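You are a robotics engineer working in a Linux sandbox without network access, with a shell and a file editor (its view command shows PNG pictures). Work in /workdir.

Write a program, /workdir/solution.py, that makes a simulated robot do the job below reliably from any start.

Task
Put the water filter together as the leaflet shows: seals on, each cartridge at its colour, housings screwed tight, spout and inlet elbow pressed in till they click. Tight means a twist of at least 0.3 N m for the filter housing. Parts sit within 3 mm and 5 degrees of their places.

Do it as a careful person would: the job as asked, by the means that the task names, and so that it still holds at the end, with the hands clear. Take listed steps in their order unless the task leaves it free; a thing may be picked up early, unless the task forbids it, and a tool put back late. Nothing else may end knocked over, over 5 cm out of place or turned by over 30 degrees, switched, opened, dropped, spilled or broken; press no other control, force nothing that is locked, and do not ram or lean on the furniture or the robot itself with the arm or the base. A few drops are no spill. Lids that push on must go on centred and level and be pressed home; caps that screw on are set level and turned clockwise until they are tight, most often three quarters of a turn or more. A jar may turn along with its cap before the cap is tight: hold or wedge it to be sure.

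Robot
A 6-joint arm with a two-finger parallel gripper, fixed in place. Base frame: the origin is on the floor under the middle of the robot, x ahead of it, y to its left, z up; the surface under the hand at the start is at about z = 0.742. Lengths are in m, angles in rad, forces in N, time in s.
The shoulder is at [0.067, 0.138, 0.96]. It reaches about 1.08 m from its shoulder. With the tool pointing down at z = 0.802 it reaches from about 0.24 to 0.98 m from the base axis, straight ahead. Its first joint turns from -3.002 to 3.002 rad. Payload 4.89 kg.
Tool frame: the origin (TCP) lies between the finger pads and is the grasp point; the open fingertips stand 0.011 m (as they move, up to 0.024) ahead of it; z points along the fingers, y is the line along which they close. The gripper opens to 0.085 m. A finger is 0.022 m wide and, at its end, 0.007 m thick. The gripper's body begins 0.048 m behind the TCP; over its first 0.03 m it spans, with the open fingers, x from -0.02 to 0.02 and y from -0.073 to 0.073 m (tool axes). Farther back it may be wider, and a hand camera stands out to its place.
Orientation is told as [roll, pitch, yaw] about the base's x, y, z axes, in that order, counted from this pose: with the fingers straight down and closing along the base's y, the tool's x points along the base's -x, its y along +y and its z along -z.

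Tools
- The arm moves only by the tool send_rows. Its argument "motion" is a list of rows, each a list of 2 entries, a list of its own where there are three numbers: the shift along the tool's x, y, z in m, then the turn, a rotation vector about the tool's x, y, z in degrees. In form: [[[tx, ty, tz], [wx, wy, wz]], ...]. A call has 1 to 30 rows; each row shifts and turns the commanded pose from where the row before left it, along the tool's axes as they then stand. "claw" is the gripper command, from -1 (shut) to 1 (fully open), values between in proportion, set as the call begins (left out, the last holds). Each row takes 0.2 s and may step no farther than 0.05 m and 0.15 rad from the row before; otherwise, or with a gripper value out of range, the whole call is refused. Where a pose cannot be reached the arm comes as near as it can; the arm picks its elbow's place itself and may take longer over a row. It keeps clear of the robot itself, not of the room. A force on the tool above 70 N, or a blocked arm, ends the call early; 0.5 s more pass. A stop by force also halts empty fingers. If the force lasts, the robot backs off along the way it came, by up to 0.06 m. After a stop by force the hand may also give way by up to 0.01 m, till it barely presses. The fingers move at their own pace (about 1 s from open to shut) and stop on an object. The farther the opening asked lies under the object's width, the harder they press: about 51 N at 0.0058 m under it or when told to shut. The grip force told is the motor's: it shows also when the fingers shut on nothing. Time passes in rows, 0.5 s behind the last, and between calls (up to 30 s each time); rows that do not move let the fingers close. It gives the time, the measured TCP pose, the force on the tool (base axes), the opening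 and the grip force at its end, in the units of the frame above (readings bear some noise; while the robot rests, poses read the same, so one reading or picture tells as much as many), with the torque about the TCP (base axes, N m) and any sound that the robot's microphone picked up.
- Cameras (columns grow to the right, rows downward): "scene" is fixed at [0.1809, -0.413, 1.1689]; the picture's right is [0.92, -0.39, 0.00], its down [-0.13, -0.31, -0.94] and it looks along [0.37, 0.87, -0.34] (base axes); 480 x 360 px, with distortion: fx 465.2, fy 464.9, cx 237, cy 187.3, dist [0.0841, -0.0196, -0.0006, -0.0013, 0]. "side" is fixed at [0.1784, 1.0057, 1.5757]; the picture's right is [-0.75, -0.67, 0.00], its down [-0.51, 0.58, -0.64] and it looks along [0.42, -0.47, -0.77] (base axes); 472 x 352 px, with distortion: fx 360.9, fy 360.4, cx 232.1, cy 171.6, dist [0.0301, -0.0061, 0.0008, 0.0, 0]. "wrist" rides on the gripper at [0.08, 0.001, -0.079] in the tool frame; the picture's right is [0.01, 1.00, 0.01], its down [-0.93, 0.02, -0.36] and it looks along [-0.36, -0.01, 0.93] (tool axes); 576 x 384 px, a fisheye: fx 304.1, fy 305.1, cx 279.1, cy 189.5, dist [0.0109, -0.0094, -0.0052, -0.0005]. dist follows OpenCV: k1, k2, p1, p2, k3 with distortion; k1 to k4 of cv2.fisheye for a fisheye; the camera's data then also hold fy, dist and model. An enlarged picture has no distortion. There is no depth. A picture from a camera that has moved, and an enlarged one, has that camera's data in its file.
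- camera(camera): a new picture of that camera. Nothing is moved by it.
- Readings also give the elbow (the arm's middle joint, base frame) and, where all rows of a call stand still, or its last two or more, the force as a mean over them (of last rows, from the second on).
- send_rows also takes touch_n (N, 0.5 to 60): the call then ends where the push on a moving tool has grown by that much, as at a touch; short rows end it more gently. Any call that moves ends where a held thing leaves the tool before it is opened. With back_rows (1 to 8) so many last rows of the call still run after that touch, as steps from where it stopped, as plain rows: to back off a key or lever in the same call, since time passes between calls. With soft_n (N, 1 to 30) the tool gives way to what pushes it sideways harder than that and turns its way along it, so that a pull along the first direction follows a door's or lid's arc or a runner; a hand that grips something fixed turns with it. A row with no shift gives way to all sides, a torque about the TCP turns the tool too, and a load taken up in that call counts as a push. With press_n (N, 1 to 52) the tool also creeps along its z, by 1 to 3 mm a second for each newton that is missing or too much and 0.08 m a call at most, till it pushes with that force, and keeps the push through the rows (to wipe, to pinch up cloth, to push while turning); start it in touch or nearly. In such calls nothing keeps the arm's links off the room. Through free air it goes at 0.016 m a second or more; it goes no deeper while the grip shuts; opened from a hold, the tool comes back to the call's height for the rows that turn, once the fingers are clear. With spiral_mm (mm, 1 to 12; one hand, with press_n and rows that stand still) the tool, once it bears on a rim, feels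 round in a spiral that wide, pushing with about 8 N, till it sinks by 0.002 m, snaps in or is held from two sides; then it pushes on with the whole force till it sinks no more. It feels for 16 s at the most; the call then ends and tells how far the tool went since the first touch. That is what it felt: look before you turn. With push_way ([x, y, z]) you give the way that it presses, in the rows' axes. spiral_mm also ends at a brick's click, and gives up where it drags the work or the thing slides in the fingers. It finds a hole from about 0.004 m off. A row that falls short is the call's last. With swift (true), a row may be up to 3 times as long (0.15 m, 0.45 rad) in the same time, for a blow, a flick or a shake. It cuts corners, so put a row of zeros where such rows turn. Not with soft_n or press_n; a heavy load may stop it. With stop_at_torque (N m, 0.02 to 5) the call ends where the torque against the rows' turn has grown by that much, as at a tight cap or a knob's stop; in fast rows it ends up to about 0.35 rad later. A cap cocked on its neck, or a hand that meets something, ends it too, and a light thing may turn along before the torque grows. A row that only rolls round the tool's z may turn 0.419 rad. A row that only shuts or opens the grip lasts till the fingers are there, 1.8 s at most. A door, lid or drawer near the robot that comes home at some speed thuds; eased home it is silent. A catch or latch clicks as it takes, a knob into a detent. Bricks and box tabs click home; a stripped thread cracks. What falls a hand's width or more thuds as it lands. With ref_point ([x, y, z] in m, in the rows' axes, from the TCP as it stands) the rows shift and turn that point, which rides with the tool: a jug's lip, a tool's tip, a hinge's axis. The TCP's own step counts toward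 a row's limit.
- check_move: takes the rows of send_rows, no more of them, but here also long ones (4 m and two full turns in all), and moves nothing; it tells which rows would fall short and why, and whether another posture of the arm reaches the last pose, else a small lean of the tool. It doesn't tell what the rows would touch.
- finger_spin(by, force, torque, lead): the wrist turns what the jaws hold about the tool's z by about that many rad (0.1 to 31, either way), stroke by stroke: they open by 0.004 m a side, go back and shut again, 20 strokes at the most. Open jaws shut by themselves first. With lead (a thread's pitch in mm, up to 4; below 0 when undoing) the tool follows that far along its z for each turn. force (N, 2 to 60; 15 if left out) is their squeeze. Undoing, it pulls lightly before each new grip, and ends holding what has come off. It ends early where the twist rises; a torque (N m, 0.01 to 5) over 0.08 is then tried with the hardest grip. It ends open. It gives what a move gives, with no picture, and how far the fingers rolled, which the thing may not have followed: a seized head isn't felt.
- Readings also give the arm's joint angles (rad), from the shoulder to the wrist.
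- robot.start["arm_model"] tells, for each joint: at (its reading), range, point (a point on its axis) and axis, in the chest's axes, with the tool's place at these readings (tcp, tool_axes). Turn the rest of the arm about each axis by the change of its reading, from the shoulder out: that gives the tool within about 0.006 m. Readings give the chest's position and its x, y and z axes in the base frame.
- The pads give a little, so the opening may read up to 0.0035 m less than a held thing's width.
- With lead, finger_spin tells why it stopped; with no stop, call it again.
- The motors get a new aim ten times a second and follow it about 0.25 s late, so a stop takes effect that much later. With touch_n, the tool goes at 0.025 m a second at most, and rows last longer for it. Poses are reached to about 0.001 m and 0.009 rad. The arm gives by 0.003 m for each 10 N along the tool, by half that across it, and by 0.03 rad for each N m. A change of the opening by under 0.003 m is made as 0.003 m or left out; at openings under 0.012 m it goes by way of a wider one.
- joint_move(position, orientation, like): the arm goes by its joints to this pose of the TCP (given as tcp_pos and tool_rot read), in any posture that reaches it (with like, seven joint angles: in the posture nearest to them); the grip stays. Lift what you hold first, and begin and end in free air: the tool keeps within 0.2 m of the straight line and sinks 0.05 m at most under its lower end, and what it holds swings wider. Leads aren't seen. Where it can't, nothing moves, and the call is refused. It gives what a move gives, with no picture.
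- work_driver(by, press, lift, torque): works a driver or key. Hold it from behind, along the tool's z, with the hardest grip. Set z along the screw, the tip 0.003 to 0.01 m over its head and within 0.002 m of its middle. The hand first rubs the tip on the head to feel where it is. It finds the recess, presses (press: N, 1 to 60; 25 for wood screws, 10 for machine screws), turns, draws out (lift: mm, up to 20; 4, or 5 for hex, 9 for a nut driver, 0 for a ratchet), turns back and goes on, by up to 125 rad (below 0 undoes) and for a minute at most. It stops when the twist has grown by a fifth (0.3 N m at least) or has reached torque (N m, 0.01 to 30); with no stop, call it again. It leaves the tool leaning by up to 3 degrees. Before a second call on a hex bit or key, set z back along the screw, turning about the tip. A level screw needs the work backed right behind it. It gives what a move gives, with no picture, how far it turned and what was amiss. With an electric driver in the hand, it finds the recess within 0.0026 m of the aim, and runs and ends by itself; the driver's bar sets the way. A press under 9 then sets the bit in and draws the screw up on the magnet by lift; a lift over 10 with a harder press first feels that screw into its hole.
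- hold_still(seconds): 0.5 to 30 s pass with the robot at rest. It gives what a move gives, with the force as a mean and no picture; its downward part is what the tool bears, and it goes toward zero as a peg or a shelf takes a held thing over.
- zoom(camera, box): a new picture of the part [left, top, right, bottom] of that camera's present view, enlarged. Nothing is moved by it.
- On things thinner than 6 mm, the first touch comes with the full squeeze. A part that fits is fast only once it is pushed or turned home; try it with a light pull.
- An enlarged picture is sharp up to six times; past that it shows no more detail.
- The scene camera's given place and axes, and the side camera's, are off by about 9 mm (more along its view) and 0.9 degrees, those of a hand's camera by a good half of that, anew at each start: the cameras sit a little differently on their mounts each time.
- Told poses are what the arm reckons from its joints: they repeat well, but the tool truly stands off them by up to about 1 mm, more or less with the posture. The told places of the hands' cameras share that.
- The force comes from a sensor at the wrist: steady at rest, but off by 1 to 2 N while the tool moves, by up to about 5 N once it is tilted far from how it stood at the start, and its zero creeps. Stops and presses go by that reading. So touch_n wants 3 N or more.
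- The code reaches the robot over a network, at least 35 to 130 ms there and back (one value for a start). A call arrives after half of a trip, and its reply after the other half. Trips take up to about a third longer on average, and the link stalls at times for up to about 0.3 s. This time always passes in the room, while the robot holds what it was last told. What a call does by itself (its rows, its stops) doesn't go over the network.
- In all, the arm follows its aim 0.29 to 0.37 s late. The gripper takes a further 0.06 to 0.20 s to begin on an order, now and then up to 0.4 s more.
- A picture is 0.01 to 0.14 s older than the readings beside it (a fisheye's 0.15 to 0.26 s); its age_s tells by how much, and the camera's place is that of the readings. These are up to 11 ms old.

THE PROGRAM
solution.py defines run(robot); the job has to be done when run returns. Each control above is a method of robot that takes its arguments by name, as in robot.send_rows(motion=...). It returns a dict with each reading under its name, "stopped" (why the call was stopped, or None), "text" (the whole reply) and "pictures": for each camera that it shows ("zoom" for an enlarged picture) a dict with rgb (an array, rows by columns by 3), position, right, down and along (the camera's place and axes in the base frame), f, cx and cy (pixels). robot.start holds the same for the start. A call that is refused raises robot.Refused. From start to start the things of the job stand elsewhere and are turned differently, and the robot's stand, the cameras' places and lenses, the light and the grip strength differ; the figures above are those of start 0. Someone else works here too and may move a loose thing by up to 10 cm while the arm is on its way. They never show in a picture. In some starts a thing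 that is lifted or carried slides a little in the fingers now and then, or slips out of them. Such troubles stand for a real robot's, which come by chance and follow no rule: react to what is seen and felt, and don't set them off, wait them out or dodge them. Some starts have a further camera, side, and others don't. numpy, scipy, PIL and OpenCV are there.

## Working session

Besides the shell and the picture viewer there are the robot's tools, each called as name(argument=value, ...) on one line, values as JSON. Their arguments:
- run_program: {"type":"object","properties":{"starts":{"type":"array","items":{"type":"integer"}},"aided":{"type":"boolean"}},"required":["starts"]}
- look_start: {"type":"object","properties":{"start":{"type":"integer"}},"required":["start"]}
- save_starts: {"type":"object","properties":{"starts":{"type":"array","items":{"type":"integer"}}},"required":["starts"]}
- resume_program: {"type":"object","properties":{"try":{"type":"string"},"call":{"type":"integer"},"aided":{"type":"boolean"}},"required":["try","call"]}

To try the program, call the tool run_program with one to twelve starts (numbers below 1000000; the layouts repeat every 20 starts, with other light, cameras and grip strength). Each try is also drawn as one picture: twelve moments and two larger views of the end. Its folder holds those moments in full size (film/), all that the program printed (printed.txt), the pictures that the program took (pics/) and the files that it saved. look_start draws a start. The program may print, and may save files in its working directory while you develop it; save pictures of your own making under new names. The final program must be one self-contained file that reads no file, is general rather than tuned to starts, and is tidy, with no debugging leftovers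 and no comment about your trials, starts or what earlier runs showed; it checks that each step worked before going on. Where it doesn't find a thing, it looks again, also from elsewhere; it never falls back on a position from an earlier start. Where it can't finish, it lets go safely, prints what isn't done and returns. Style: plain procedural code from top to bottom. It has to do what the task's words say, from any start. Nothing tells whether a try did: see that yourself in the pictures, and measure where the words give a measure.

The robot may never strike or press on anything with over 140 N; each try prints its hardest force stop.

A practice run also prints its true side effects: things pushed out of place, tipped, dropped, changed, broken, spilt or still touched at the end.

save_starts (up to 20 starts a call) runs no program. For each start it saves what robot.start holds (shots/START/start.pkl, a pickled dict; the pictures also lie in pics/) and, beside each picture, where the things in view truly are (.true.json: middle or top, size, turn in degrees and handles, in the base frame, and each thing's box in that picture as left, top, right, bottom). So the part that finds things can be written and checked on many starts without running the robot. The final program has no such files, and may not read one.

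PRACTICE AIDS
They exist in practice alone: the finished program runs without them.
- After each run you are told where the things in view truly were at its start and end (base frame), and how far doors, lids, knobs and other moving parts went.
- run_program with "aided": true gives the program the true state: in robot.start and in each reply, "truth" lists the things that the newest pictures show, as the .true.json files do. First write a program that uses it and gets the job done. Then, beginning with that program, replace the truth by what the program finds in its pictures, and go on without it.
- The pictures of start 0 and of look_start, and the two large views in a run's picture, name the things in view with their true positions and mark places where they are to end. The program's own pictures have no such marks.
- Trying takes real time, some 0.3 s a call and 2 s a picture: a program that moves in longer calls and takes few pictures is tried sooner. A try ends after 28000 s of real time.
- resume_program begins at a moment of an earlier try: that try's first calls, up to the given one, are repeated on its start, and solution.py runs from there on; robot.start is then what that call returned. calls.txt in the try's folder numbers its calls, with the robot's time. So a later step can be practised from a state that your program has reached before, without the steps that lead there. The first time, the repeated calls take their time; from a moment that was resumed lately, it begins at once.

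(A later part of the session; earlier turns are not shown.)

View /workdir/runs/039_start238/film.png

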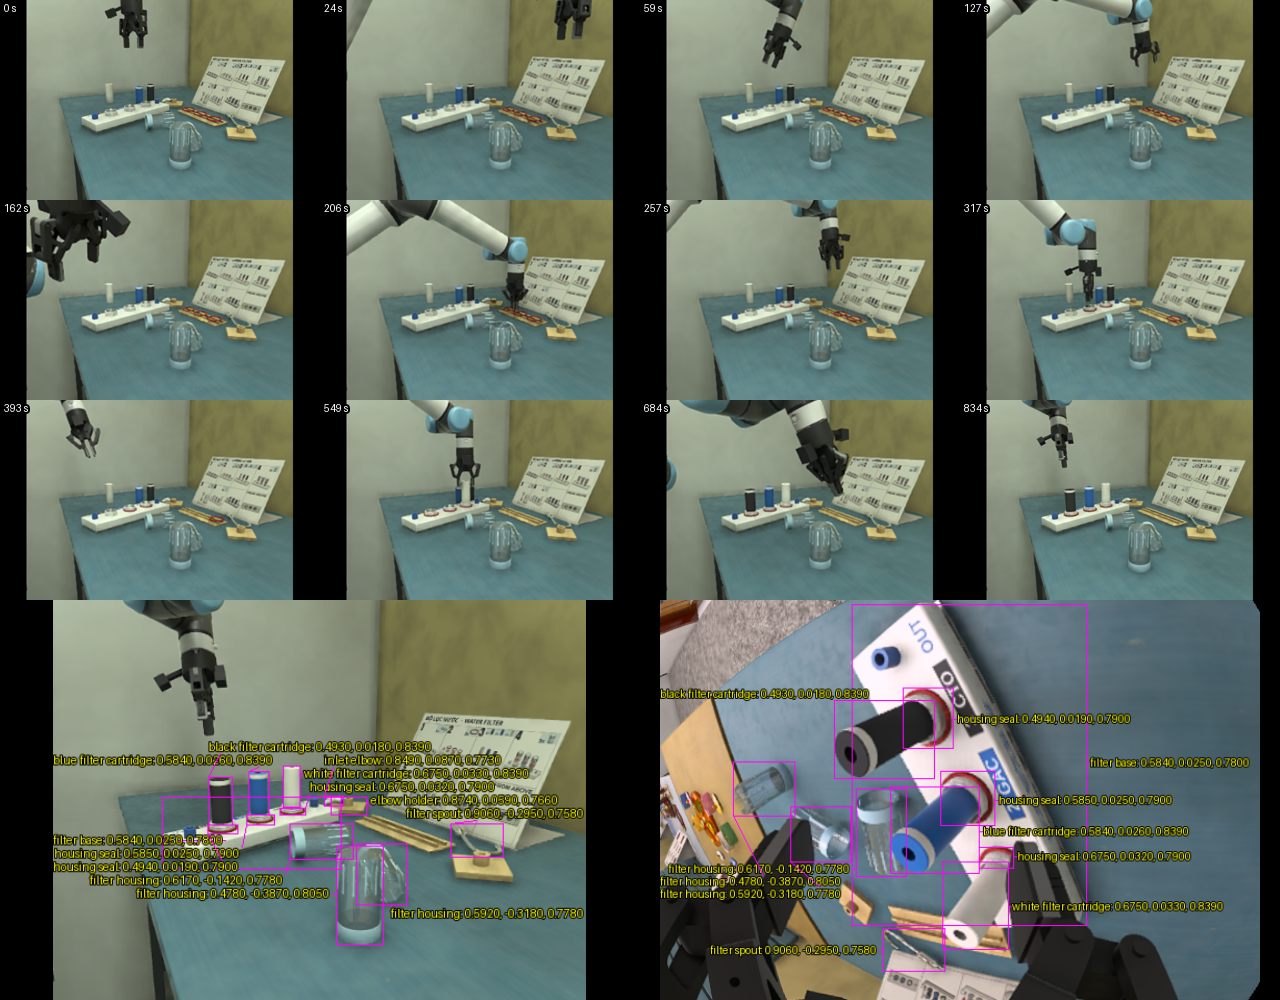

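```bash
cd /workdir; ls; ls runs | tail -15; wc -l src/*.py; cat src/10_head.py src/20_arm.py src/30_camera.py
```

```text
dev
pics
runs
shots
show.py
solution.py
src
start0
037_start216
037_start217
037_start218
037_start219
038_start217
039_start220
039_start221
039_start223
039_start224
039_start226
039_start227
039_start229
039_start237
039_start238
039_start239
  196 src/10_head.py
  234 src/20_arm.py
  138 src/30_camera.py
  114 src/32_room.py
  187 src/34_fit.py
  284 src/36_search.py
  181 src/40_find.py
  170 src/50_grasp.py
  397 src/60_steps.py
   78 src/70_run.py
 1979 total
"""Assembles the three-stage water filter: seals, cartridges, housings, inlet elbow, spout."""
from contextlib import suppress
from copy import copy
from itertools import chain, groupby, islice, permutations
from types import SimpleNamespace

import cv2
import numpy as np
from numpy.linalg import inv, norm
from scipy import ndimage
from scipy.spatial import ConvexHull, cKDTree
from scipy.spatial.transform import Rotation

MM = 0.001
DEG = np.pi / 180
FULL_OPENING = 0.085
UP = np.array([0.0, 0.0, 1.0])
FINGERS_DOWN = np.diag([-1.0, 1.0, -1.0, 1.0])


# ---------------------------------------------------------------- poses

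def shift(x=0.0, y=0.0, z=0.0):
    pose = np.eye(4)
    pose[:3, 3] = x, y, z
    return pose


def turn(axis, angle):
    i, j = {"x": (1, 2), "y": (2, 0), "z": (0, 1)}[axis]
    pose = np.eye(4)
    pose[i, i] = pose[j, j] = np.cos(angle)
    pose[j, i], pose[i, j] = np.sin(angle), -np.sin(angle)
    return pose


def twist(vector):
    pose = np.eye(4)
    pose[:3, :3] = Rotation.from_rotvec(vector).as_matrix()
    return pose


def rotation_vector(pose):
    return Rotation.from_matrix(pose[:3, :3]).as_rotvec()


def apply(pose, points):
    return np.asarray(points, float) @ pose[:3, :3].T + pose[:3, 3]


def unit(vectors):
    return vectors / (norm(vectors, axis=-1, keepdims=True) + 1e-12)


def above(pose, height):
    return shift(z=height) @ pose


def heading(vector):
    return np.arctan2(vector[1], vector[0])


def wrapped(angle):
    return (angle + np.pi) % (2 * np.pi) - np.pi


def tilt_of(pose):
    """Angle between a pose's z and the vertical."""
    return np.arccos(np.clip(pose[2, 2], -1, 1))


def between(start, goal, share):
    step = inv(start) @ goal
    return start @ shift(*(share * step[:3, 3])) @ twist(share * rotation_vector(step))


# ---------------------------------------------------------------- shapes of the parts
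# Sizes are in mm for a kit of nominal size; the kit's true size is measured on its base.
# A part is a list of cones. Its z runs up from the end that goes onto the base, and the
# elbow's arm and the spout's neck point along its x.

def cone(start, end, radius, end_radius=None, bore=0.0, rims=(0, 1)):
    """Ends are points, or heights on the z axis; rims tells which ends show an edge."""
    ends = [np.array([0, 0, e] if np.isscalar(e) else e, float) for e in (start, end)]
    return SimpleNamespace(ends=ends, radii=(radius, end_radius or radius), bore=bore, rims=rims,
                           axis=unit(ends[1] - ends[0]), length=norm(ends[1] - ends[0]))


NECK_X = (-85.0, 0.0, 85.0)
PORT_X = {"elbow": -149.9, "spout": 149.9}
LABEL = np.array([[-35.04, -49.45, 0.45], [35.04, -49.45, 0.45], [35.04, -33.25, 0.45], [-35.04, -33.25, 0.45]])
PLATE_HEIGHT = 36.0
NECK_HEIGHT = 16.0
SPIGOT_HEIGHT = 22.0
PORT_HEIGHT = 18.0
STEM_LENGTH = 16.0
COLOURS = ("white", "blue", "black")

STEM = [cone(0, 1.5, 3.9, 5.1, rims=(0,)), cone(1.5, STEM_LENGTH, 5.1, rims=())]
BEND = [(25.9 * (1 - np.cos(a)), 0, 116.4 + 25.9 * np.sin(a)) for a in np.linspace(0, np.pi, 7)]
TUBE = [(0, 0, 58)] + BEND + [(51.8, 0, 104.4)]
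SHAPES = {
    "seal": [cone(0, 3.5, 27.5, bore=23.5)],
    "cartridge": [cone(0, 96, 18, bore=6.4)],
    "housing": [cone(0, 18, 27.1), cone(18, 98, 26, rims=()), cone(98, 104.5, 26, 22.4, rims=(1,))],
    "elbow": STEM + [cone(16, 48.3, 8.8), cone(48.3, 50, 8.8, 7, rims=()),
                     cone((0, 0, 40), (21.9, 0, 40), 7.4, rims=(1,)),
                     cone((21.9, 0, 40), (26, 0, 40), 5.9, rims=(1,))],
    "spout": STEM + [cone(16, 52, 11.2), cone(52, 58, 11.2, 5, rims=())]
    + [cone(a, b, 4.4, rims=(1,) if b == TUBE[-1] else ()) for a, b in zip(TUBE, TUBE[1:])],
    "base": [cone((x, 0, 0), (x, 0, NECK_HEIGHT), 22.5, bore=19.6) for x in NECK_X]
    + [cone((x, 0, 0), (x, 0, SPIGOT_HEIGHT), 6) for x in NECK_X]
    + [cone((x, 0, 0), (x, 0, PORT_HEIGHT), 10.15) for x in PORT_X.values()],
    "holder": [cone(14, 32, 12, bore=5.6)],
}
BOXES = {"base": ((-177, -56, -PLATE_HEIGHT), (177, 56, 0)), "holder": ((-38, -42, 1), (38, 42, 14))}


def spokes(axis, count):
    """Unit vectors spread evenly round an axis."""
    first = unit(np.cross(axis, [0.01, 1.0, 0.02]))
    angles = np.arange(count)[:, None] * 2 * np.pi / count
    return np.cos(angles) * first + np.sin(angles) * np.cross(axis, first)


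def lattice(low, high, spacing):
    """Points that fill a box, its corners included."""
    ticks = [np.linspace(a, b, int(np.ceil(abs(b - a) / spacing - 1e-6)) + 1) for a, b in zip(low, high)]
    return np.stack(np.meshgrid(*ticks, indexing="ij"), -1).reshape(-1, len(low))


def skin(kind, spacing=3.5):
    """Points on the surface of a shape."""
    points = []
    if kind in BOXES:
        block = lattice(*BOXES[kind], spacing)
        points.append(block[np.isclose(block[:, None], BOXES[kind]).any((1, 2))])
    for c in SHAPES[kind]:
        rings = [(t, c.radii[0] + t * (c.radii[1] - c.radii[0]))
                 for t in np.linspace(0, 1, int(c.length / spacing) + 2)]
        rings += [(t, r) for t in c.rims for r in np.arange(c.bore, c.radii[t] - 1, spacing)]
        points += [c.ends[0] + t * c.length * c.axis + r * spokes(c.axis, int(2 * np.pi * r / spacing) + 1)
                   for t, r in rings]
    return np.vstack(points)


SKINS = {kind: skin(kind) for kind in SHAPES}
CORNERS = {kind: points[ConvexHull(points).vertices] for kind, points in SKINS.items()}
MIDDLES = {kind: (points.min(0) + points.max(0)) / 2 for kind, points in SKINS.items()}


def inside(kind, points, margin=0.0, solid=False):
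    """Which points lie in a shape that is grown by the margin; solid fills its bores."""
    result = np.zeros(points.shape[:-1], bool)
    if kind in BOXES:
        result |= ((points + margin > BOXES[kind][0]) & (points - margin < BOXES[kind][1])).all(-1)
    for c in SHAPES[kind]:
        along = (points - c.ends[0]) @ c.axis
        off = np.sqrt(np.abs(((points - c.ends[0]) ** 2).sum(-1) - along ** 2))
        result |= ((abs(along - c.length / 2) < c.length / 2 + margin) & (solid | (off > c.bore - margin))
                   & (off < c.radii[0] + (c.radii[1] - c.radii[0]) * along / c.length + margin))
    return result


def on_part(job, pose, points):
    """Where points of a shape lie when the part has this pose."""
    return apply(pose, np.asarray(points, float) * job.mm)


def middle_of(job, thing):
    return on_part(job, thing.pose, MIDDLES[thing.kind])


def lowest(job, kind, poses):
    """Height of a part's lowest point for each pose."""
    return (poses[..., 2, :3] @ CORNERS[kind].T).min(-1) * job.mm + poses[..., 2, 3]


def new_thing(kind, colour=None):
    """seat is a part's pose in the base's axes, once it is on the base."""
    return SimpleNamespace(kind=kind, colour=colour, pose=None, seat=None, support=0.0, tag=object())


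def posed(thing, pose):
    """The same thing, imagined in another pose."""
    guess = copy(thing)
    guess.pose = pose
    return guess


def others(job, *things):
    """All else whose place is known, except what is in the hand."""
    tags = [thing.tag for thing in (job.load, *things) if thing]
    return [other for other in job.things if other.pose is not None and other.tag not in tags]


# ---------------------------------------------------------------- the arm and the room it needs

def arm_geometry(start):
    """Link lengths and joint ranges, from the robot's own model."""
    model = start["arm_model"]
    used = [0, 1, 3, 4, 5, 6]
    point, axis = np.array(model["point"])[used], np.array(model["axis"])[used]
    limits = np.array(model["range"])[used] + [0.08, -0.08]
    limits[2] = 0.3, 2.76                   # short of a straight elbow, and of a folded one
    limits[4] = 0.4, 2.5                    # short of a singular wrist, and of the hand meeting the forearm
    return SimpleNamespace(
        shoulder=point[0] + start["chest position"], limits=limits,
        upper=norm(np.cross(point[2] - point[1], axis[1])), fore=norm(np.cross(point[3] - point[2], axis[1])),
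        offset=(point[4] - point[0]) @ axis[1], wrist=abs((point[5] - point[4]) @ axis[4]),
        hand=(model["tcp"] - point[4]) @ axis[5])


def joints_for(arm, pose):
    """Joint angles for a tool pose, elbow up; None where it is out of reach."""
    centre = pose[:3, 3] - arm.hand * pose[:3, 2] - arm.shoulder
    radius = np.hypot(centre[0], centre[1])
    if radius < 0.22:
        return None
    pan = heading(centre) - np.arcsin(arm.offset / radius)
    m = turn("z", -pan) @ pose @ FINGERS_DOWN
    pitch, lean, roll = np.arctan2(m[0, 2], m[2, 2]), np.arcsin(m[1, 2]), -np.arctan2(m[1, 0], m[1, 1])
    out = np.sqrt(radius ** 2 - arm.offset ** 2) - arm.wrist * np.cos(pitch)
    up = centre[2] + arm.wrist * np.sin(pitch)
    cosine = (out ** 2 + up ** 2 - arm.upper ** 2 - arm.fore ** 2) / (2 * arm.upper * arm.fore)
    if abs(cosine) > 1:
        return None
    elbow = np.arccos(cosine)
    lift = np.arctan2(out, up) - np.arctan2(arm.fore * np.sin(elbow), arm.upper + arm.fore * cosine)
    joints = np.array([pan, lift, elbow, lift + elbow - pitch, np.pi / 2 + lean, roll])
    return joints if np.all((joints > arm.limits[:, 0]) & (joints < arm.limits[:, 1])) else None


def link_poses(arm, joints):
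    """Poses of the elbow, of the forearm's end and of the tool."""
    elbow = shift(*arm.shoulder) @ turn("z", joints[0]) @ turn("y", joints[1]) @ shift(z=arm.upper)
    wrist = elbow @ turn("y", joints[2]) @ shift(z=arm.fore) @ turn("y", -joints[3])
    tool = (wrist @ shift(arm.wrist, arm.offset) @ turn("x", np.pi / 2 - joints[4]) @ turn("z", -joints[5])
            @ FINGERS_DOWN @ shift(z=arm.hand))
    return elbow, wrist, tool


def fingertip(opening):
    """How far the fingertips stand ahead of the TCP."""
    return np.sqrt(0.057 ** 2 - (opening / 2 - 0.0055) ** 2) - 0.0325


def balls(low, high, margin=0.0):
    """Balls (x, y, z, radius) that fill a box."""
    low, high = np.array(low, float), np.array(high, float)
    radius = (high - low).min() / 2
    centres = lattice(low + radius, high - radius, 1.2 * radius)
    return np.c_[centres, np.full(len(centres), radius + margin)]


def hand_balls(job, opening, load=None, grasp=None):
    """Balls round the hand in the tool's axes, with the thing that it holds by that grasp."""
    y, z = opening / 2 / MM, fingertip(opening) / MM
    finger = np.vstack([balls((-11, y, z - 38), (11, y + 7.5, z)),
                        np.c_[lattice((-10.5, y + 0.5, z - 0.5), (10.5, y + 7, z - 0.5), 7), np.full(8, 0.5)],
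                        balls((-8, y + 6.5, z - 43), (8, y + 14.5, z - 5.5)),
                        balls((-14, y - 1, z - 58), (14, y + 33.5, z - 40), 1.5),
                        balls((-19, y / 2 + 28, -78), (19, y / 2 + 52, z - 54), 2),
                        balls((-19, 40, -98), (19, y / 4 + 63, -66), 3)])
    body = np.vstack([balls((-19, -40, -100), (19, 40, -48), 2), balls((-62, -16, -128), (-36, 16, -82), 7),
                      balls((-40, -40, -305), (40, 40, -92), 10),
                      [[*(job.camera[:3, 3] / MM + [4, 0, -10]), 26], [55, 0, -108, 18]]])
    spheres = np.vstack([finger, finger * [1, -1, 1, 1], body]) * MM
    if load is None:
        return spheres
    points = on_part(job, inv(grasp), SKINS[load.kind][::5])
    return np.vstack([spheres, np.c_[points, np.zeros(len(points))]])


def obstacles(job, *ignored):
    """Points on everything that stands on the table."""
    clouds = [on_part(job, thing.pose, SKINS[thing.kind]) for thing in others(job, *ignored)]
    return cKDTree(np.vstack(clouds + [job.leaflet, job.rack]), balanced_tree=False, compact_nodes=False)


def clearance(job, tree, pose, hand, floor=0.0):
    """Least gap between the arm and the room or its own stand at a tool pose, counted up to 2 cm; -1 where out of reach.

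    The gap to the table counts as larger by floor, since the table's height is well known.
    """
    joints = joints_for(job.arm, pose)
    if joints is None:
        return -1.0
    elbow, wrist, _ = link_poses(job.arm, joints)
    links = np.vstack([np.linspace(elbow[:3, 3], wrist[:3, 3], 13),
                       apply(wrist, [[0, -0.025, 0], [0, 0.05, 0], [0, 0.1, 0], [-0.025, job.arm.offset, 0],
                                     [0.04, job.arm.offset, 0]])])
    in_hand = apply(pose, hand[:, :3])
    centres, radii = np.vstack([in_hand, links]), np.r_[hand[:, 3], np.full(len(links), 0.05)]
    to_walls = job.walls[:, 2] - in_hand[:, :2] @ job.walls[:, :2].T - hand[:, 3:]
    pan, lift = joints[:2]
    to_stand = min(pan + 1.85 + 0.5 * max(lift - 0.45, 0), max(0.45 - pan, lift + 0.22),
                   (pose[:2, 3] - job.arm.shoulder[:2]) @ [np.cos(pan), np.sin(pan)] - 0.18)
    gap = min((centres[:, 2] - radii).min() - job.table + floor, to_walls.min(initial=0.02), max(to_stand, to_stand / 12))
    for group in (radii < 0.012, radii >= 0.012):
        if gap > -0.01:
            distance = tree.query(centres[group], distance_upper_bound=radii[group].max() + 0.02)[0]
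            gap = min(gap, (distance - radii[group]).min())
    return gap


def line_clearance(job, tree, start, goal, hand, floor=0.0, steps=4):
    gap = 1.0
    for share in np.linspace(1, 0, steps + 1) ** 0.5:
        gap = min(gap, clearance(job, tree, between(start, goal, share), hand, floor))
        if gap < -0.005:
            break
    return gap


# ---------------------------------------------------------------- moving

def note(job, reading):
    job.reading = reading
    job.clicked |= "snap" in reading["text"]
    roll, pitch, yaw = reading["tool_rot"]
    job.tool = shift(*reading["tcp_pos"]) @ turn("z", yaw) @ turn("y", pitch) @ turn("x", roll) @ FINGERS_DOWN
    job.joints = np.delete(reading["joint angles"], 2)
    return reading


def rows_through(job, poses):
    steps = [inv(a) @ b for a, b in zip([job.tool] + poses, poses)]
    return [[step[:3, 3].tolist(), (rotation_vector(step) / DEG).tolist()] for step in steps]


def follow(job, poses, opening=None, **options):
    """Takes the tool through the poses, one a row. A stop that was not asked for is a mishap."""
    if opening is not None:
        options["claw"] = float(np.clip(2 * opening / FULL_OPENING - 1, -1, 1))
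    while poses:
        reply = note(job, job.robot.send_rows(motion=rows_through(job, poses[:30]), **options))
        stopped = reply["stopped"] = reply["stopped"] or reply.get("out of reach, approached as far as the arm can")
        if not stopped:
            poses = poses[30:]
        elif "left the tool" in stopped and job.load is None:
            poses = poses[np.argmin([norm(pose - job.tool) for pose in poses[:30]]):]
        elif "left the tool" in stopped or options.keys() <= {"claw"}:
            raise RuntimeError(stopped.split(";")[0])
        else:
            break
    return job.reading


def slide(job, goal, step=0.02, turn_step=0.1, rest=0, **options):
    """Moves the tool along a straight line."""
    way = inv(job.tool) @ goal
    count = int(max(norm(way[:3, 3]) / step, norm(rotation_vector(way)) / turn_step)) + 1
    poses = [between(job.tool, goal, (i + 1) / count) for i in range(count)]
    return follow(job, poses + [goal] * rest, **options)


def settle(job, goal):
    """Moves to a pose along a straight line and takes out what error remains."""
    for _ in range(3):
        error = inv(job.tool) @ goal
        if norm(error[:3, 3]) < 0.7 * MM and norm(rotation_vector(error)) < 0.012:
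            break
        slide(job, goal)


def raised(job, joints, level, reach):
    """Joint angles that bring the tool up to a level over the table and in to that reach, clear of the arm's stand."""
    _, wrist, tool = link_poses(job.arm, joints)
    rise, out = max(job.table + level - tool[2, 3], 0), (tool[:3, 3] - job.arm.shoulder) * (1 - UP)
    if rise == 0 and norm(out) <= reach:
        return joints
    result = joints_for(job.arm, shift(*(rise * UP - max(norm(out) - reach, 0) * unit(out))) @ tool)
    if result is None:
        return joints - np.array([0, 1, 0, 1, 0, 0]) * min(rise / norm((wrist[:3, 3] - job.arm.shoulder)[:2]), 0.6)
    upright = max(-0.19 - result[1], 0)
    return result + [max(-1.75 - result[0], 0), upright, -upright, 0, 0, 0]


def route_through(job, corners):
    """Tool poses, a row's step apart, along straight lines between joint angles."""
    route = [job.tool]
    for a, b in zip(corners, corners[1:]):
        fine = [link_poses(job.arm, q)[2] for q in np.linspace(a, b, int(np.abs(b - a).sum() / 0.012) + 1)]
        for pose in fine[1:]:
            step = inv(route[-1]) @ pose
            if pose is fine[-1] or norm(step[:3, 3]) > 0.032 or np.trace(step) < 2 + 2 * np.cos(0.125):
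                route.append(pose)
    return route[1:]


def in_reach(job, route):
    rows = rows_through(job, route[::-(len(route) // 30 + 1)][::-1])
    return "fall short" not in job.robot.check_move(motion=rows)["text"]


def travel(job, goal, opening=None):
    """Moves through free air by the joints, arching as high and as far in as the things and the walls demand."""
    last = joints_for(job.arm, goal)
    if last is None:
        raise RuntimeError("a pose is out of reach")
    tree = obstacles(job)
    hand = hand_balls(job, max(opening or 0, job.reading["opening"]), job.load, job.grasp)
    at_ends = min([gap for pose in (job.tool, goal) if (gap := clearance(job, tree, pose, hand)) > -1] + [0.015])
    arches = [(level, np.inf) for level in (0.0, 0.15, 0.21, 0.27, 0.33, 0.4)] + [(0.33, 0.55), (0.33, 0.38)]
    arches = arches[2 * (norm(goal[:2, 3] - job.tool[:2, 3]) > 0.15):]
    ahead = np.r_[np.clip((job.joints[0] + last[0]) / 2, -1.4, 0.2), 0, 1.8, 1.8, np.pi / 2, (job.joints[5] + last[5]) / 2]
    widest, best = min(at_ends, 0) - 0.004, None
    for level, reach in arches + [(0.21, None), (0.33, None)]:
        first, second = (raised(job, joints, level, np.inf) for joints in (job.joints, last))
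        inner = [raised(job, joints, 0, reach) for joints in (first, second)] if reach else [ahead]
        route = route_through(job, [job.joints, first, *inner, second, last]) + [goal]
        narrowest = min(gap for pose in route if (gap := clearance(job, tree, pose, hand)) > -1)
        if narrowest > widest and in_reach(job, route):
            widest, best = narrowest, route
        if widest >= at_ends - 0.001:
            break
    if best is None:
        raise RuntimeError("there is no free way for the arm")
    follow(job, best, opening)


def set_fingers(job, opening):
    return follow(job, [job.tool] * 3, opening)["opening"]


def pause(job, seconds=0.5):
    return note(job, job.robot.hold_still(seconds=seconds))


# ---------------------------------------------------------------- pictures

def camera_pose(picture):
    pose = np.eye(4)
    pose[:3] = np.c_[picture["right"], picture["down"], picture["along"], picture["position"]]
    return pose


def eye_of(job, view):
    """The camera's true pose for a view: the told one, corrected for how it sits on its bracket."""
    return view.told @ job.bracket


def pixels(view, points):
    """Where points, given in the camera's axes, lie in the picture."""
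    if view.fisheye is None:
        return points[..., :2] / np.maximum(points[..., 2:], 0.01) * view.focal + view.centre
    radius = np.hypot(points[..., 0], points[..., 1]) + 1e-9
    angle = np.arctan2(radius, points[..., 2])
    stretch = np.polyval([*view.fisheye[::-1], 1], np.minimum(angle, 1.3) ** 2)
    return points[..., :2] * (angle * stretch / radius)[..., None] * view.focal + view.centre


def project(job, view, points):
    return pixels(view, apply(inv(eye_of(job, view)), points))


def tints(rgb):
    """Redness, blueness and brightness, as logarithms."""
    r, g, b = np.moveaxis(np.log(rgb + 6), -1, 0)
    return np.stack([r - g, b - g, (r + g + b) / 3], -1)


def table_shading(tint, usual, spread):
    """The tint of the bare table all over a picture, with its shadows and sheen, which change over spread pixels."""
    small = cv2.resize(tint, None, fx=0.125, fy=0.125, interpolation=cv2.INTER_AREA)
    rough = cv2.resize(tint ** 2, small.shape[1::-1], interpolation=cv2.INTER_AREA) - small ** 2
    possible = (norm((small - usual) / [0.3, 0.25, 0.9], axis=2) < 1) & ((small - usual) @ [1, 0, 0.3] < 0.21)
    plain = possible / (1 + rough.sum(2) / 0.03 ** 2) ** 2
    shading = np.full_like(small, usual)
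    for tolerance, blur in ((0.15, 6), (0.1, 4), (0.06, 2), (0.04, 1), (0.03, 1)):
        weight = plain / (1 + (((small - shading) / [1, 1, 2.5]) ** 2).sum(2) / tolerance ** 2) ** 2
        sums = cv2.GaussianBlur(np.dstack([(small - shading) * weight[..., None], weight]), (0, 0), blur * spread / 8)
        shading += sums[..., :3] / (sums[..., 3:] + 0.02)
    return cv2.resize(shading, tint.shape[1::-1])


def view_from(job, picture):
    """A picture of the hand's camera, its tints counted from the table's, which cancels exposure and shade."""
    rgb = cv2.GaussianBlur(picture["rgb"].astype(np.float32), (0, 0), 0.8)
    tint = tints(rgb)
    if job.table_tint is None:              # the blue-green table is the least red of all large things
        lit = tint[tint[..., 2] > np.median(tint[..., 2]) - 0.5]
        job.table_tint = np.median(lit[lit[:, 0] < np.percentile(lit[:, 0], 40)], 0)
    shading = table_shading(tint, job.table_tint, 0.08 * picture["f"])
    typical = np.median(shading[::8, ::8], (0, 1))
    sheen = np.clip((shading[..., 2:] - typical[2]) / 0.1, 0, 1) * (shading - typical)
    return SimpleNamespace(
        rgb=rgb, off_table=np.float16(tint - shading), tint=tint - shading + sheen, odds=None,
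        grain=0.8 + 1.5 * np.median(np.abs(rgb[::4, 2:] - rgb[::4, :-2])),
        told=camera_pose(picture), tool=job.tool, opening=job.reading["opening"],
        held=[posed(job.load, job.tool @ inv(job.grasp))] if job.load else [],
        centre=np.array([picture["cx"], picture["cy"]]), focal=np.array([picture["f"], picture.get("fy", picture["f"])]),
        fisheye=picture["dist"] if picture.get("model") == "fisheye" else None)


def unhidden(job, view, things=(), margin=2.0):
    """Mask of the picture that is covered neither by the fingers nor by these things."""
    mask = np.zeros(view.rgb.shape[:2], np.uint8)
    cv2.circle(mask, (mask.shape[1] // 2, mask.shape[0] // 2), int(0.93 * view.focal[0]), 1, -1)
    hand = hand_balls(job, view.opening)
    local = apply(inv(eye_of(job, view)) @ view.tool, hand[:, :3])
    radii = hand[:, 3:] + margin * MM
    rims = pixels(view, local[:, None] + radii[:, None] * unit(lattice((-1, -1, -1), (1, 1, 1), 1)))
    shapes = list(rims[local[:, 2] > 1.5 * radii[:, 0]])
    for thing in things:
        for c in SHAPES[thing.kind]:
            rims = np.vstack([end + (r + margin) * spokes(c.axis, 16) for end, r in zip(c.ends, c.radii)])
            shapes.append(project(job, view, on_part(job, thing.pose, rims)))
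        if thing.kind in BOXES:
            shapes.append(project(job, view, on_part(job, thing.pose, lattice(*BOXES[thing.kind], 60))))
    for shape in shapes:
        cv2.fillConvexPoly(mask, cv2.convexHull(shape.astype(np.int32)), 0)
    return mask


def sampled(image, places):
    """An image's values at these places; zero outside it."""
    flat = places.reshape(-1, 2).astype(np.float32)
    rows = np.resize(flat, (len(flat) // 1024 + 1, 1024, 2))
    values = cv2.remap(np.asarray(image, np.float32), rows, None, cv2.INTER_LINEAR)
    return values.reshape(rows.size // 2, -1)[:len(flat)].reshape(places.shape[:-1] + image.shape[2:])


def wide_view(job):
    return view_from(job, job.robot.camera(camera="wrist")["pictures"]["wrist"])


def close_view(job, point, radius):
    """An enlarged picture of what lies within radius of a point."""
    local = apply(inv(job.tool @ job.camera), point)
    size = np.array(job.lens.rgb.shape[1::-1])
    half = np.clip(job.lens.focal[0] * np.arctan2(radius, norm(local)), 40, size[1] / 2 - 2)
    middle = np.clip(pixels(job.lens, local), half + 1, size - half - 1)
    box = np.r_[middle - half, middle + half].tolist()
    return view_from(job, job.robot.zoom(camera="wrist", box=box)["pictures"]["zoom"])


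def go_and_look(job, point, earlier, distance=0.3, spin=False):
    """Takes the camera to where it sees a point from another side than in the earlier views.

    The hand stays higher than any part stands. With spin it is also turned otherwise than it was then.
    """
    tree, hand = obstacles(job), hand_balls(job, job.reading["opening"], job.load, job.grasp)
    sides = [unit(view.told[:3, 3] - point) for view in earlier]
    lowest_eye = job.table + (0.29 if job.load is None else 0.36)
    options = []
    for slant, bearing in [(0, 0)] + [(s, b) for s in (18, 34) for b in range(0, 360, 30)]:
        sight = turn("z", bearing * DEG) @ turn("y", slant * DEG) @ turn("z", -bearing * DEG)
        eye = shift(*point) @ sight @ shift(z=max(distance, (lowest_eye - point[2]) / sight[2, 2]))
        novelty = min([norm(sight[:3, 2] - side) for side in sides] + [0.75])
        blocked = tree.query(point + np.arange(0.07, 0.2, 0.01)[:, None] * sight[:3, 2])[0].min() < 0.015
        for yaw, aside in np.array([(y, a) for y in range(0, 360, 30) for a in (0, 28, -28)]) * DEG:
            pose = (eye @ turn("z", yaw) @ turn("x", aside) @ turn("y", 12 * DEG) @ FINGERS_DOWN
                    @ shift(*-job.camera[:3, 3]))
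            joints = joints_for(job.arm, pose)
            if joints is not None and pose[2, 2] < -0.68:
                turned = min([norm(pose[:3, 0] - view.tool[:3, 0]) for view in earlier] + [1.3])
                effort = np.abs(joints - job.joints) @ [2, 2, 1, 1, 1, 1] + 2 * abs(aside)
                options.append((novelty + spin * 0.5 * turned - 0.5 * blocked - 0.07 * effort, pose))
    for _, pose in sorted(options, key=lambda option: -option[0]):
        if clearance(job, tree, pose, hand, floor=-0.15) > 0.019:
            travel(job, pose)
            pause(job)
            return
    raise RuntimeError("there is no place to look from")
```

```bash
cd /workdir; cat src/32_room.py src/34_fit.py
```

```text
# ---------------------------------------------------------------- the table and the room

CELL = 0.004
GROUND = np.stack(np.meshgrid(np.arange(-0.5, 1.4, CELL), np.arange(-1.4, 1.4, CELL)), -1)


def from_above(job, views, images, height):
    """The images laid onto the level plane at this height: one layer for each, NaN where it sees nothing."""
    plane = np.dstack([GROUND, np.full(GROUND.shape[:2], job.table + height)])
    layers = np.full((len(views), *GROUND.shape[:2]), np.nan, np.float32)
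    for layer, view, image in zip(layers, views, images):
        steep = norm(GROUND - view.told[:2, 3], axis=2) < 1.5 * (view.told[2, 3] - job.table)
        places = project(job, view, plane[steep])
        seen = sampled(unhidden(job, view, margin=5), places) > 0.99
        layer[steep] = np.where(seen, sampled(image, places), np.nan)
    return layers


def average(layers):
    return np.nansum(layers, 0) / np.maximum(np.isfinite(layers).sum(0), 1)


def is_table(job, view):
    return (norm(view.off_table / [0.08, 0.08, 0.3], axis=2) < 1) & (tints(view.rgb)[..., 0] < job.table_tint[0] + 0.13)


def blobs(mask, least=1):
    """The connected patches of a mask, the largest first."""
    _, labels, stats, _ = cv2.connectedComponentsWithStats(mask.astype(np.uint8))
    return [labels == i + 1 for i in np.argsort(-stats[1:, 4]) if stats[i + 1, 4] >= least]


def within(sides, points, margin=0.0):
    return np.all([points[..., :2] @ side[:2] < side[2] - margin for side in sides], 0)


def over_table(job, view, hem):
    """Mask of the picture that has the table top behind it, and neither the room nor the leaflet above the height hem."""
    cells = GROUND[::2, ::2][within(job.table_edges, GROUND[::2, ::2], 0.008)]
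    cells = np.c_[cells, np.full(len(cells), job.table)]
    cells = cells[cKDTree(job.leaflet).query(cells + hem * UP, distance_upper_bound=0.009)[0] > 0.009]
    square = np.array([[-1, -1, 0], [1, -1, 0], [1, 1, 0], [-1, 1, 0]]) * CELL
    mask = np.zeros(view.rgb.shape[:2], np.uint8)
    for tile in project(job, view, cells[:, None] + square).astype(np.int32):
        cv2.fillConvexPoly(mask, tile, 1)
    return mask


def map_walls(job, views):
    """Bounds the hand's room by the robot's foot and the table seen so far: walls may stand just beyond it."""
    bare = average(from_above(job, views, [is_table(job, view) for view in views], 0)) > 0.5
    top = np.any(blobs(ndimage.binary_opening(bare, iterations=5), 1200) + [bare & False], 0)
    foot = job.arm.shoulder[:2] + 0.35 * spokes([0, 0, 1], 12)[:, :2]
    job.walls = ConvexHull(np.vstack([GROUND[top], foot])).equations * [1, 1, -1]
    job.table_edges = ConvexHull(GROUND[top]).equations * [1, 1, -1] if top.any() else job.walls


def map_leaflet(job, views):
    """Points on the leaflet: the large pale board that leans back from its front edge."""
    paper = average(from_above(job, views, [painted(job, view, "white", "grey", "black") for view in views], 0)) > 0.6
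    paper &= within(job.table_edges, GROUND)
    paper &= (abs((GROUND - job.base.pose[:2, 3]) @ job.base.pose[:2, :2]) > [0.2, 0.075]).any(2)
    disc = cv2.getStructuringElement(cv2.MORPH_ELLIPSE, (19, 19))
    paper = cv2.morphologyEx(ndimage.binary_fill_holes(paper).astype(np.uint8), cv2.MORPH_OPEN, disc)
    for patch in blobs(paper, 1200)[:1]:
        cells = GROUND[patch]
        frames = [turn("z", heading(cells.mean(0)) + angle * DEG) for angle in range(-70, 71)]
        spans = [cells @ frame[:2, :2] for frame in frames]
        depths = np.arange(0, 1.8, 0.001)
        rises = ndimage.gaussian_filter1d([1.0 * np.histogram(span[:, 0], depths)[0] for span in spans], 4, order=1)
        best, front = rises.max(1).argmax(), depths[rises.max(0).argmax()] - 0.001
        left, right = np.percentile(spans[best][spans[best][:, 0] < front + 0.06, 1], (0, 100))
        wedge = lattice((front, left, 0), (front + 0.2, right, 0.28), 0.01)
        job.leaflet = apply(above(frames[best], job.table), wedge[wedge[:, 2] < 1.45 * (wedge[:, 0] - front) + 0.012])


def map_rack(job, views):
    """Points on the seals' rack: a wooden strip with two rails along its middle."""
    wood = average(from_above(job, views, [painted(job, view, "wood", "red") for view in views], 0.01)) > 0.5
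    wood &= within(job.table_edges, GROUND, 0.02)
    for holder in others(job):
        if holder.kind == "holder":
            wood &= (abs((GROUND - holder.pose[:2, 3]) @ holder.pose[:2, :2]) > 52 * job.mm).any(2)
    for patch in blobs(ndimage.binary_opening(wood, iterations=2), 400)[:1]:
        centre, size, angle = cv2.minAreaRect(GROUND[patch].astype(np.float32))
        pose = shift(*centre, job.table) @ turn("z", (angle + 90 * (size[1] > size[0])) * DEG)
        half_length = max(size) / 2 / job.mm
        job.rack = on_part(job, pose, np.vstack([lattice((-half_length, -36, 8), (half_length, 36, 8), 3.5),
                                                 lattice((-half_length, -14, 15), (half_length, 14, 15), 3.5)]))


def tour(job, reach):
    """Wide views from above the table, as far as reach from the middle of the work."""
    stations = [shift(*job.arm.shoulder[:2], job.table + 0.34) @ turn("z", pan * DEG) @ shift(radius) @ FINGERS_DOWN
                for radius, step in ((0.42, 27), (0.75, 18)) for pan in range(-108, 109, step)]
    stations = [pose for pose in stations if norm(pose[:2, 3] - job.middle) < reach]
    slide(job, above(job.tool, np.clip(job.table + 0.3 - job.tool[2, 3], 0, 0.06)))
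    for view in job.overview:               # the earlier views now serve only to tell where the table is
        view.odds = view.sought = view.tint = None
    views = [wide_view(job)]
    hand = hand_balls(job, FULL_OPENING)
    while True:
        map_walls(job, job.overview + views)
        tree = obstacles(job)
        safe = [pose for pose in stations if clearance(job, tree, pose, hand) > 0.019]
        if not safe:
            return views
        nearest = min(safe, key=lambda pose: norm(pose[:3, 3] - job.tool[:3, 3]))
        stations = [pose for pose in stations if pose is not nearest]
        travel(job, nearest)
        pause(job)
        views.append(wide_view(job))


# ---------------------------------------------------------------- measuring a part by its edges

def ring_edge(centre, axis, radius, brighter=0):
    """Rows of point, direction and the way to the edge's brighter side (zero where that is unknown)."""
    out = spokes(axis, int(2.5 * radius) + 6)
    return np.c_[centre + radius * out, np.cross(axis, out), brighter * out]


def line_edge(start, end, brighter=(0, 0, 0)):
    count = int(norm(np.subtract(end, start)) / 2.5) + 1
    points = np.linspace(start, end, 2 * count + 1)[1::2]
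    return np.c_[points, np.tile([*unit(np.subtract(end, start)), *brighter], (count, 1))]


def chrome_edges(c, eye, up):
    """Chrome mirrors the table at its true outline; what shows is the band that mirrors the room."""
    out = spokes(c.axis, 90)
    normals = unit(out * c.length + c.axis * (c.radii[0] - c.radii[1]))
    sight = unit(eye - np.mean(c.ends, 0) - np.mean(c.radii) * out)
    facing = (sight * normals).sum(1)
    band = (facing > 0) & ((2 * facing[:, None] * normals - sight) @ up > 0)
    edges = [line_edge(c.ends[0] + c.radii[0] * way, c.ends[1] + c.radii[1] * way) for way in out[band != np.roll(band, 1)]]
    for end in c.rims:
        ways = out[band][::int(24 / c.radii[end])]
        edges.append(np.c_[c.ends[end] + c.radii[end] * ways, np.cross(c.axis, ways), 0 * ways])
    return edges


def outline(kind, eye, up):
    """The edges that a part shows to an eye, all in the part's own axes."""
    edges, cones, brighter = [np.zeros((0, 9))], SHAPES[kind], int(kind == "base")
    if kind == "spout":
        edges, cones = sum((chrome_edges(c, eye, up) for c in cones), edges), []
    elif kind == "base":
        cones = cones[-2:]
        for x in NECK_X:
            corners = LABEL + [x, 0, 0]
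            edges += [line_edge(a, b, unit(np.cross(b - a, UP))) for a, b in zip(corners, np.roll(corners, -1, 0))]
            edges.append(ring_edge((x, 0, NECK_HEIGHT), UP, 19.64, brighter))
    elif kind in BOXES:
        low, high = np.array(BOXES[kind], float)
        corners = lattice(low, high, 999)
        edges += [line_edge(a, b) for a in corners for b in corners if (a != b).sum() == 1 and (a <= b).all()
                  and ((a == b) & ((eye - a) * (2 * a - low - high) > 0)).any()]
    for c in cones:
        sight = eye - c.ends[0]
        aside = sight - c.axis * (sight @ c.axis)
        cosine = (c.radii[0] + (c.radii[1] - c.radii[0]) * (sight @ c.axis) / c.length) / norm(aside)
        for sine in np.sqrt(1 - cosine ** 2) * np.array([1, -1]) if abs(cosine) < 1 else ():
            out = cosine * unit(aside) + sine * np.cross(c.axis, unit(aside))
            edges.append(line_edge(c.ends[0] + c.radii[0] * out, c.ends[1] + c.radii[1] * out, brighter * out))
        edges += [ring_edge(c.ends[end], c.axis, radius, brighter)
                  for end in c.rims for radius in (c.radii[end], c.bore) if radius]
    edges = np.vstack(edges)
    blue_on_blue = (edges[:, 2] == PORT_HEIGHT) & (((eye - edges[:, :3]) * edges[:, 6:]).sum(1) > 0)
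    return edges[~blue_on_blue & ~hidden_by(kind, edges[:, :3], eye, 0.08)]


def hidden_by(kind, points, eye, depth):
    """For which points the line of sight runs through a shape, more than depth (mm) under its surface."""
    rays = points[:, None] + unit(eye - points[:, None]) * np.geomspace(0.8, 100, 26)[:, None]
    return inside(kind, rays, -depth).any(1)


def seen_outline(job, thing, view):
    """A thing's outline in a view, less what the base or a holder hides, and the eye, in the thing's axes."""
    eye = apply(inv(thing.pose), eye_of(job, view)[:3, 3]) / job.mm
    edges = outline(thing.kind, eye, thing.pose[2, :3])
    for other in others(job, thing):
        if other.kind in BOXES:
            points = on_part(job, inv(other.pose) @ thing.pose, np.vstack([edges[:, :3], eye])) / job.mm
            near = np.flatnonzero(inside(other.kind, points[:-1], 12))
            edges = np.delete(edges, near[hidden_by(other.kind, points[near], points[-1], 1.0)], 0)
    return edges, eye


def match_edges(job, thing, view, mask, width, reach):
    """Pairs points of a part's outline with the picture's edges within width (mm) of them.

    First the outline as a whole is shifted, by up to reach (mm), to where it meets the most edges.
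    """
    edges, eye = seen_outline(job, thing, view)
    place, ahead, bright = (project(job, view, on_part(job, thing.pose, edges[:, :3] + 0.1 * way))
                            for way in (0, edges[:, 3:6], edges[:, 6:]))
    shown = sampled(mask, place) > 0.99
    if shown.sum() < 12:
        return None
    place, tangent, bright = place[shown], unit(ahead - place)[shown], (bright - place)[shown]
    normal = tangent @ [[0, 1], [-1, 0]]
    side = np.sign((bright * normal).sum(1))[:, None]
    per_mm = view.focal[0] / np.median(norm(edges[shown, :3] - eye, axis=1))
    width, reach = max(width * per_mm, 2.5), reach * per_mm
    half = int(width + 1.5 * reach) + 2
    across = place[:, None] + np.arange(-half - 1, half + 2)[:, None] * normal[:, None]
    profile = sum(sampled(view.rgb, across + step * tangent[:, None]) for step in (-2, 0, 2)) / 3
    slope = (profile[:, 2:] - profile[:, :-2]) / 2
    strength = np.where(side != 0, np.maximum(slope.mean(2) * side, 0), np.sqrt((slope ** 2).mean(2)))
    usable = sampled(mask, across) > 0.99
    strength *= (usable[:, 2:] & usable[:, :-2]) / view.grain
    rows = np.arange(len(place))
    shifts = lattice((-reach, -reach), (reach, reach), width / 3)
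    expected = half + np.rint(shifts @ normal.T).astype(int)
    votes = ndimage.gaussian_filter1d(np.sqrt(strength), width / 3, axis=1)[rows, expected].sum(1)
    off = (np.arange(2 * half + 1) - expected[votes.argmax(), :, None]) / width
    peaks = (strength == ndimage.maximum_filter1d(strength, 3, axis=1)) & (abs(off) <= 1) & (strength > 1)
    best = (peaks * np.sqrt(strength) * np.exp(-off ** 2))[:, 1:-1].argmax(1) + 1
    left, peak, right = (strength[rows, best + step] for step in (-1, 0, 1))
    offset = best - half + 0.5 * (left - right) / np.minimum(left - 2 * peak + right, -1e-6)
    found = peaks[rows, best]
    return SimpleNamespace(view=view, points=edges[shown][found, :3], normal=normal[found], per_mm=per_mm,
                           seen=(place + offset[:, None] * normal)[found], shown=len(place))


def fit(job, thing, views, freedom=None, axes=None, reach=3.0, calibrate=False):
    """The thing in the nearby pose that best meets the edges in the views; its support is the share of edges met.

    freedom tells how far it may well shift along (mm) and turn about (rad) the given axes.
    To calibrate is to find the kit's size and the camera's seat as well.
    """
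    if freedom is None:
        freedom = (30, 30, 30 if calibrate else 0.3, 0, 0, 0.3) if thing.kind in BOXES else (20, 20, 20, 0.5, 0.5, 0.5)
    if axes is None:
        axes = shift(*middle_of(job, thing))
    masks = [showing(job, view, thing) for view in views]
    scales = np.r_[np.array(freedom[:3]) * MM, freedom[3:], [0.04] + [5 * MM] * 3 + [0.02] * 3][:13 if calibrate else 6]
    state = np.zeros(len(scales))
    if calibrate:
        state[6:] = np.r_[job.mm / MM - 1, job.bracket[:3, 3], rotation_vector(job.bracket)] / scales[6:]

    def moved(state):
        change = state * scales
        if calibrate:
            job.mm, job.bracket = MM * (1 + change[6]), shift(*change[7:10]) @ twist(change[10:])
        return axes @ shift(*change[:3]) @ twist(change[3:6]) @ inv(axes) @ thing.pose

    def misses(state):
        trial = moved(state)
        return np.concatenate([((project(job, m.view, on_part(job, trial, m.points)) - m.seen) * m.normal).sum(1)
                               / m.per_mm for m in matches])

    result = copy(thing)
    result.support = result.shown = 0
    for width, shifting in ((3, reach), (2, reach / 2), (1.5, 0), (1, 0), (0.7, 0)):
        matches = [match_edges(job, result, view, mask, width, shifting) for view, mask in zip(views, masks)]
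        matches = [match for match in matches if match]
        if not matches:
            return result
        miss = misses(state)
        slopes = np.array([misses(state + 1e-4 * step) - miss for step in np.eye(len(state))]).T / 1e-4
        step = np.zeros(len(state))
        for tolerance in np.geomspace(width + shifting, width / 3, 10):
            weighted = slopes.T * 0.3 / (1 + ((miss + slopes @ step) / tolerance) ** 2)
            step = -np.linalg.solve(weighted @ slopes + np.eye(len(state)), weighted @ miss + state)
        state += step
        result.pose = moved(state)
    near = np.concatenate([np.full(len(match.points), max(0.6, 1 / match.per_mm)) for match in matches])
    result.shown = sum(match.shown for match in matches)
    result.support = (np.abs(misses(state)) < near).sum() / max(result.shown, 50)
    if thing.kind == "spout":
        result.support *= min(bend_in_sight(job, result, views, masks) / 0.85, 1)
    return result


def bend_in_sight(job, spout, views, masks):
    """How much of a spout's bend lies where the views show chrome; what is steep mirrors the table, and does not count."""
    bend = beads(TUBE[1:], 4.4)
    points = on_part(job, spout.pose, bend.points[abs(bend.ways @ spout.pose[2, :3]) < 0.75])
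    places = [project(job, view, points) for view in views]
    chrome = [sampled(painted(job, view, "chrome"), place)[sampled(mask, place) > 0.99]
              for view, mask, place in zip(views, masks, places)]
    usual = 0.2 if spout.pose[2, 2] > 0.9 else 0.55         # upright, it mirrors less of the room
    return np.minimum(np.concatenate(chrome + [[1]]) / usual, 1).mean()


def showing(job, view, thing):
    """Mask of where neither the fingers nor other parts can hide a thing."""
    eye = view.told[:3, 3]
    depth = np.inf if thing.kind in BOXES else norm(middle_of(job, thing) - eye) - 0.025
    covers = others(job, thing)
    if thing.kind == "base":
        covers = [other for other in covers if other.seat is None]
        covers += [posed(part, thing.pose @ part.seat) for part in job.things if part.seat is not None]
    covers = [other for other in covers if other.kind not in (*BOXES, "seal")]
    covers += [other for other in view.held if other.tag is not thing.tag]
    return unhidden(job, view, [other for other in covers if norm(middle_of(job, other) - eye) < depth])
```

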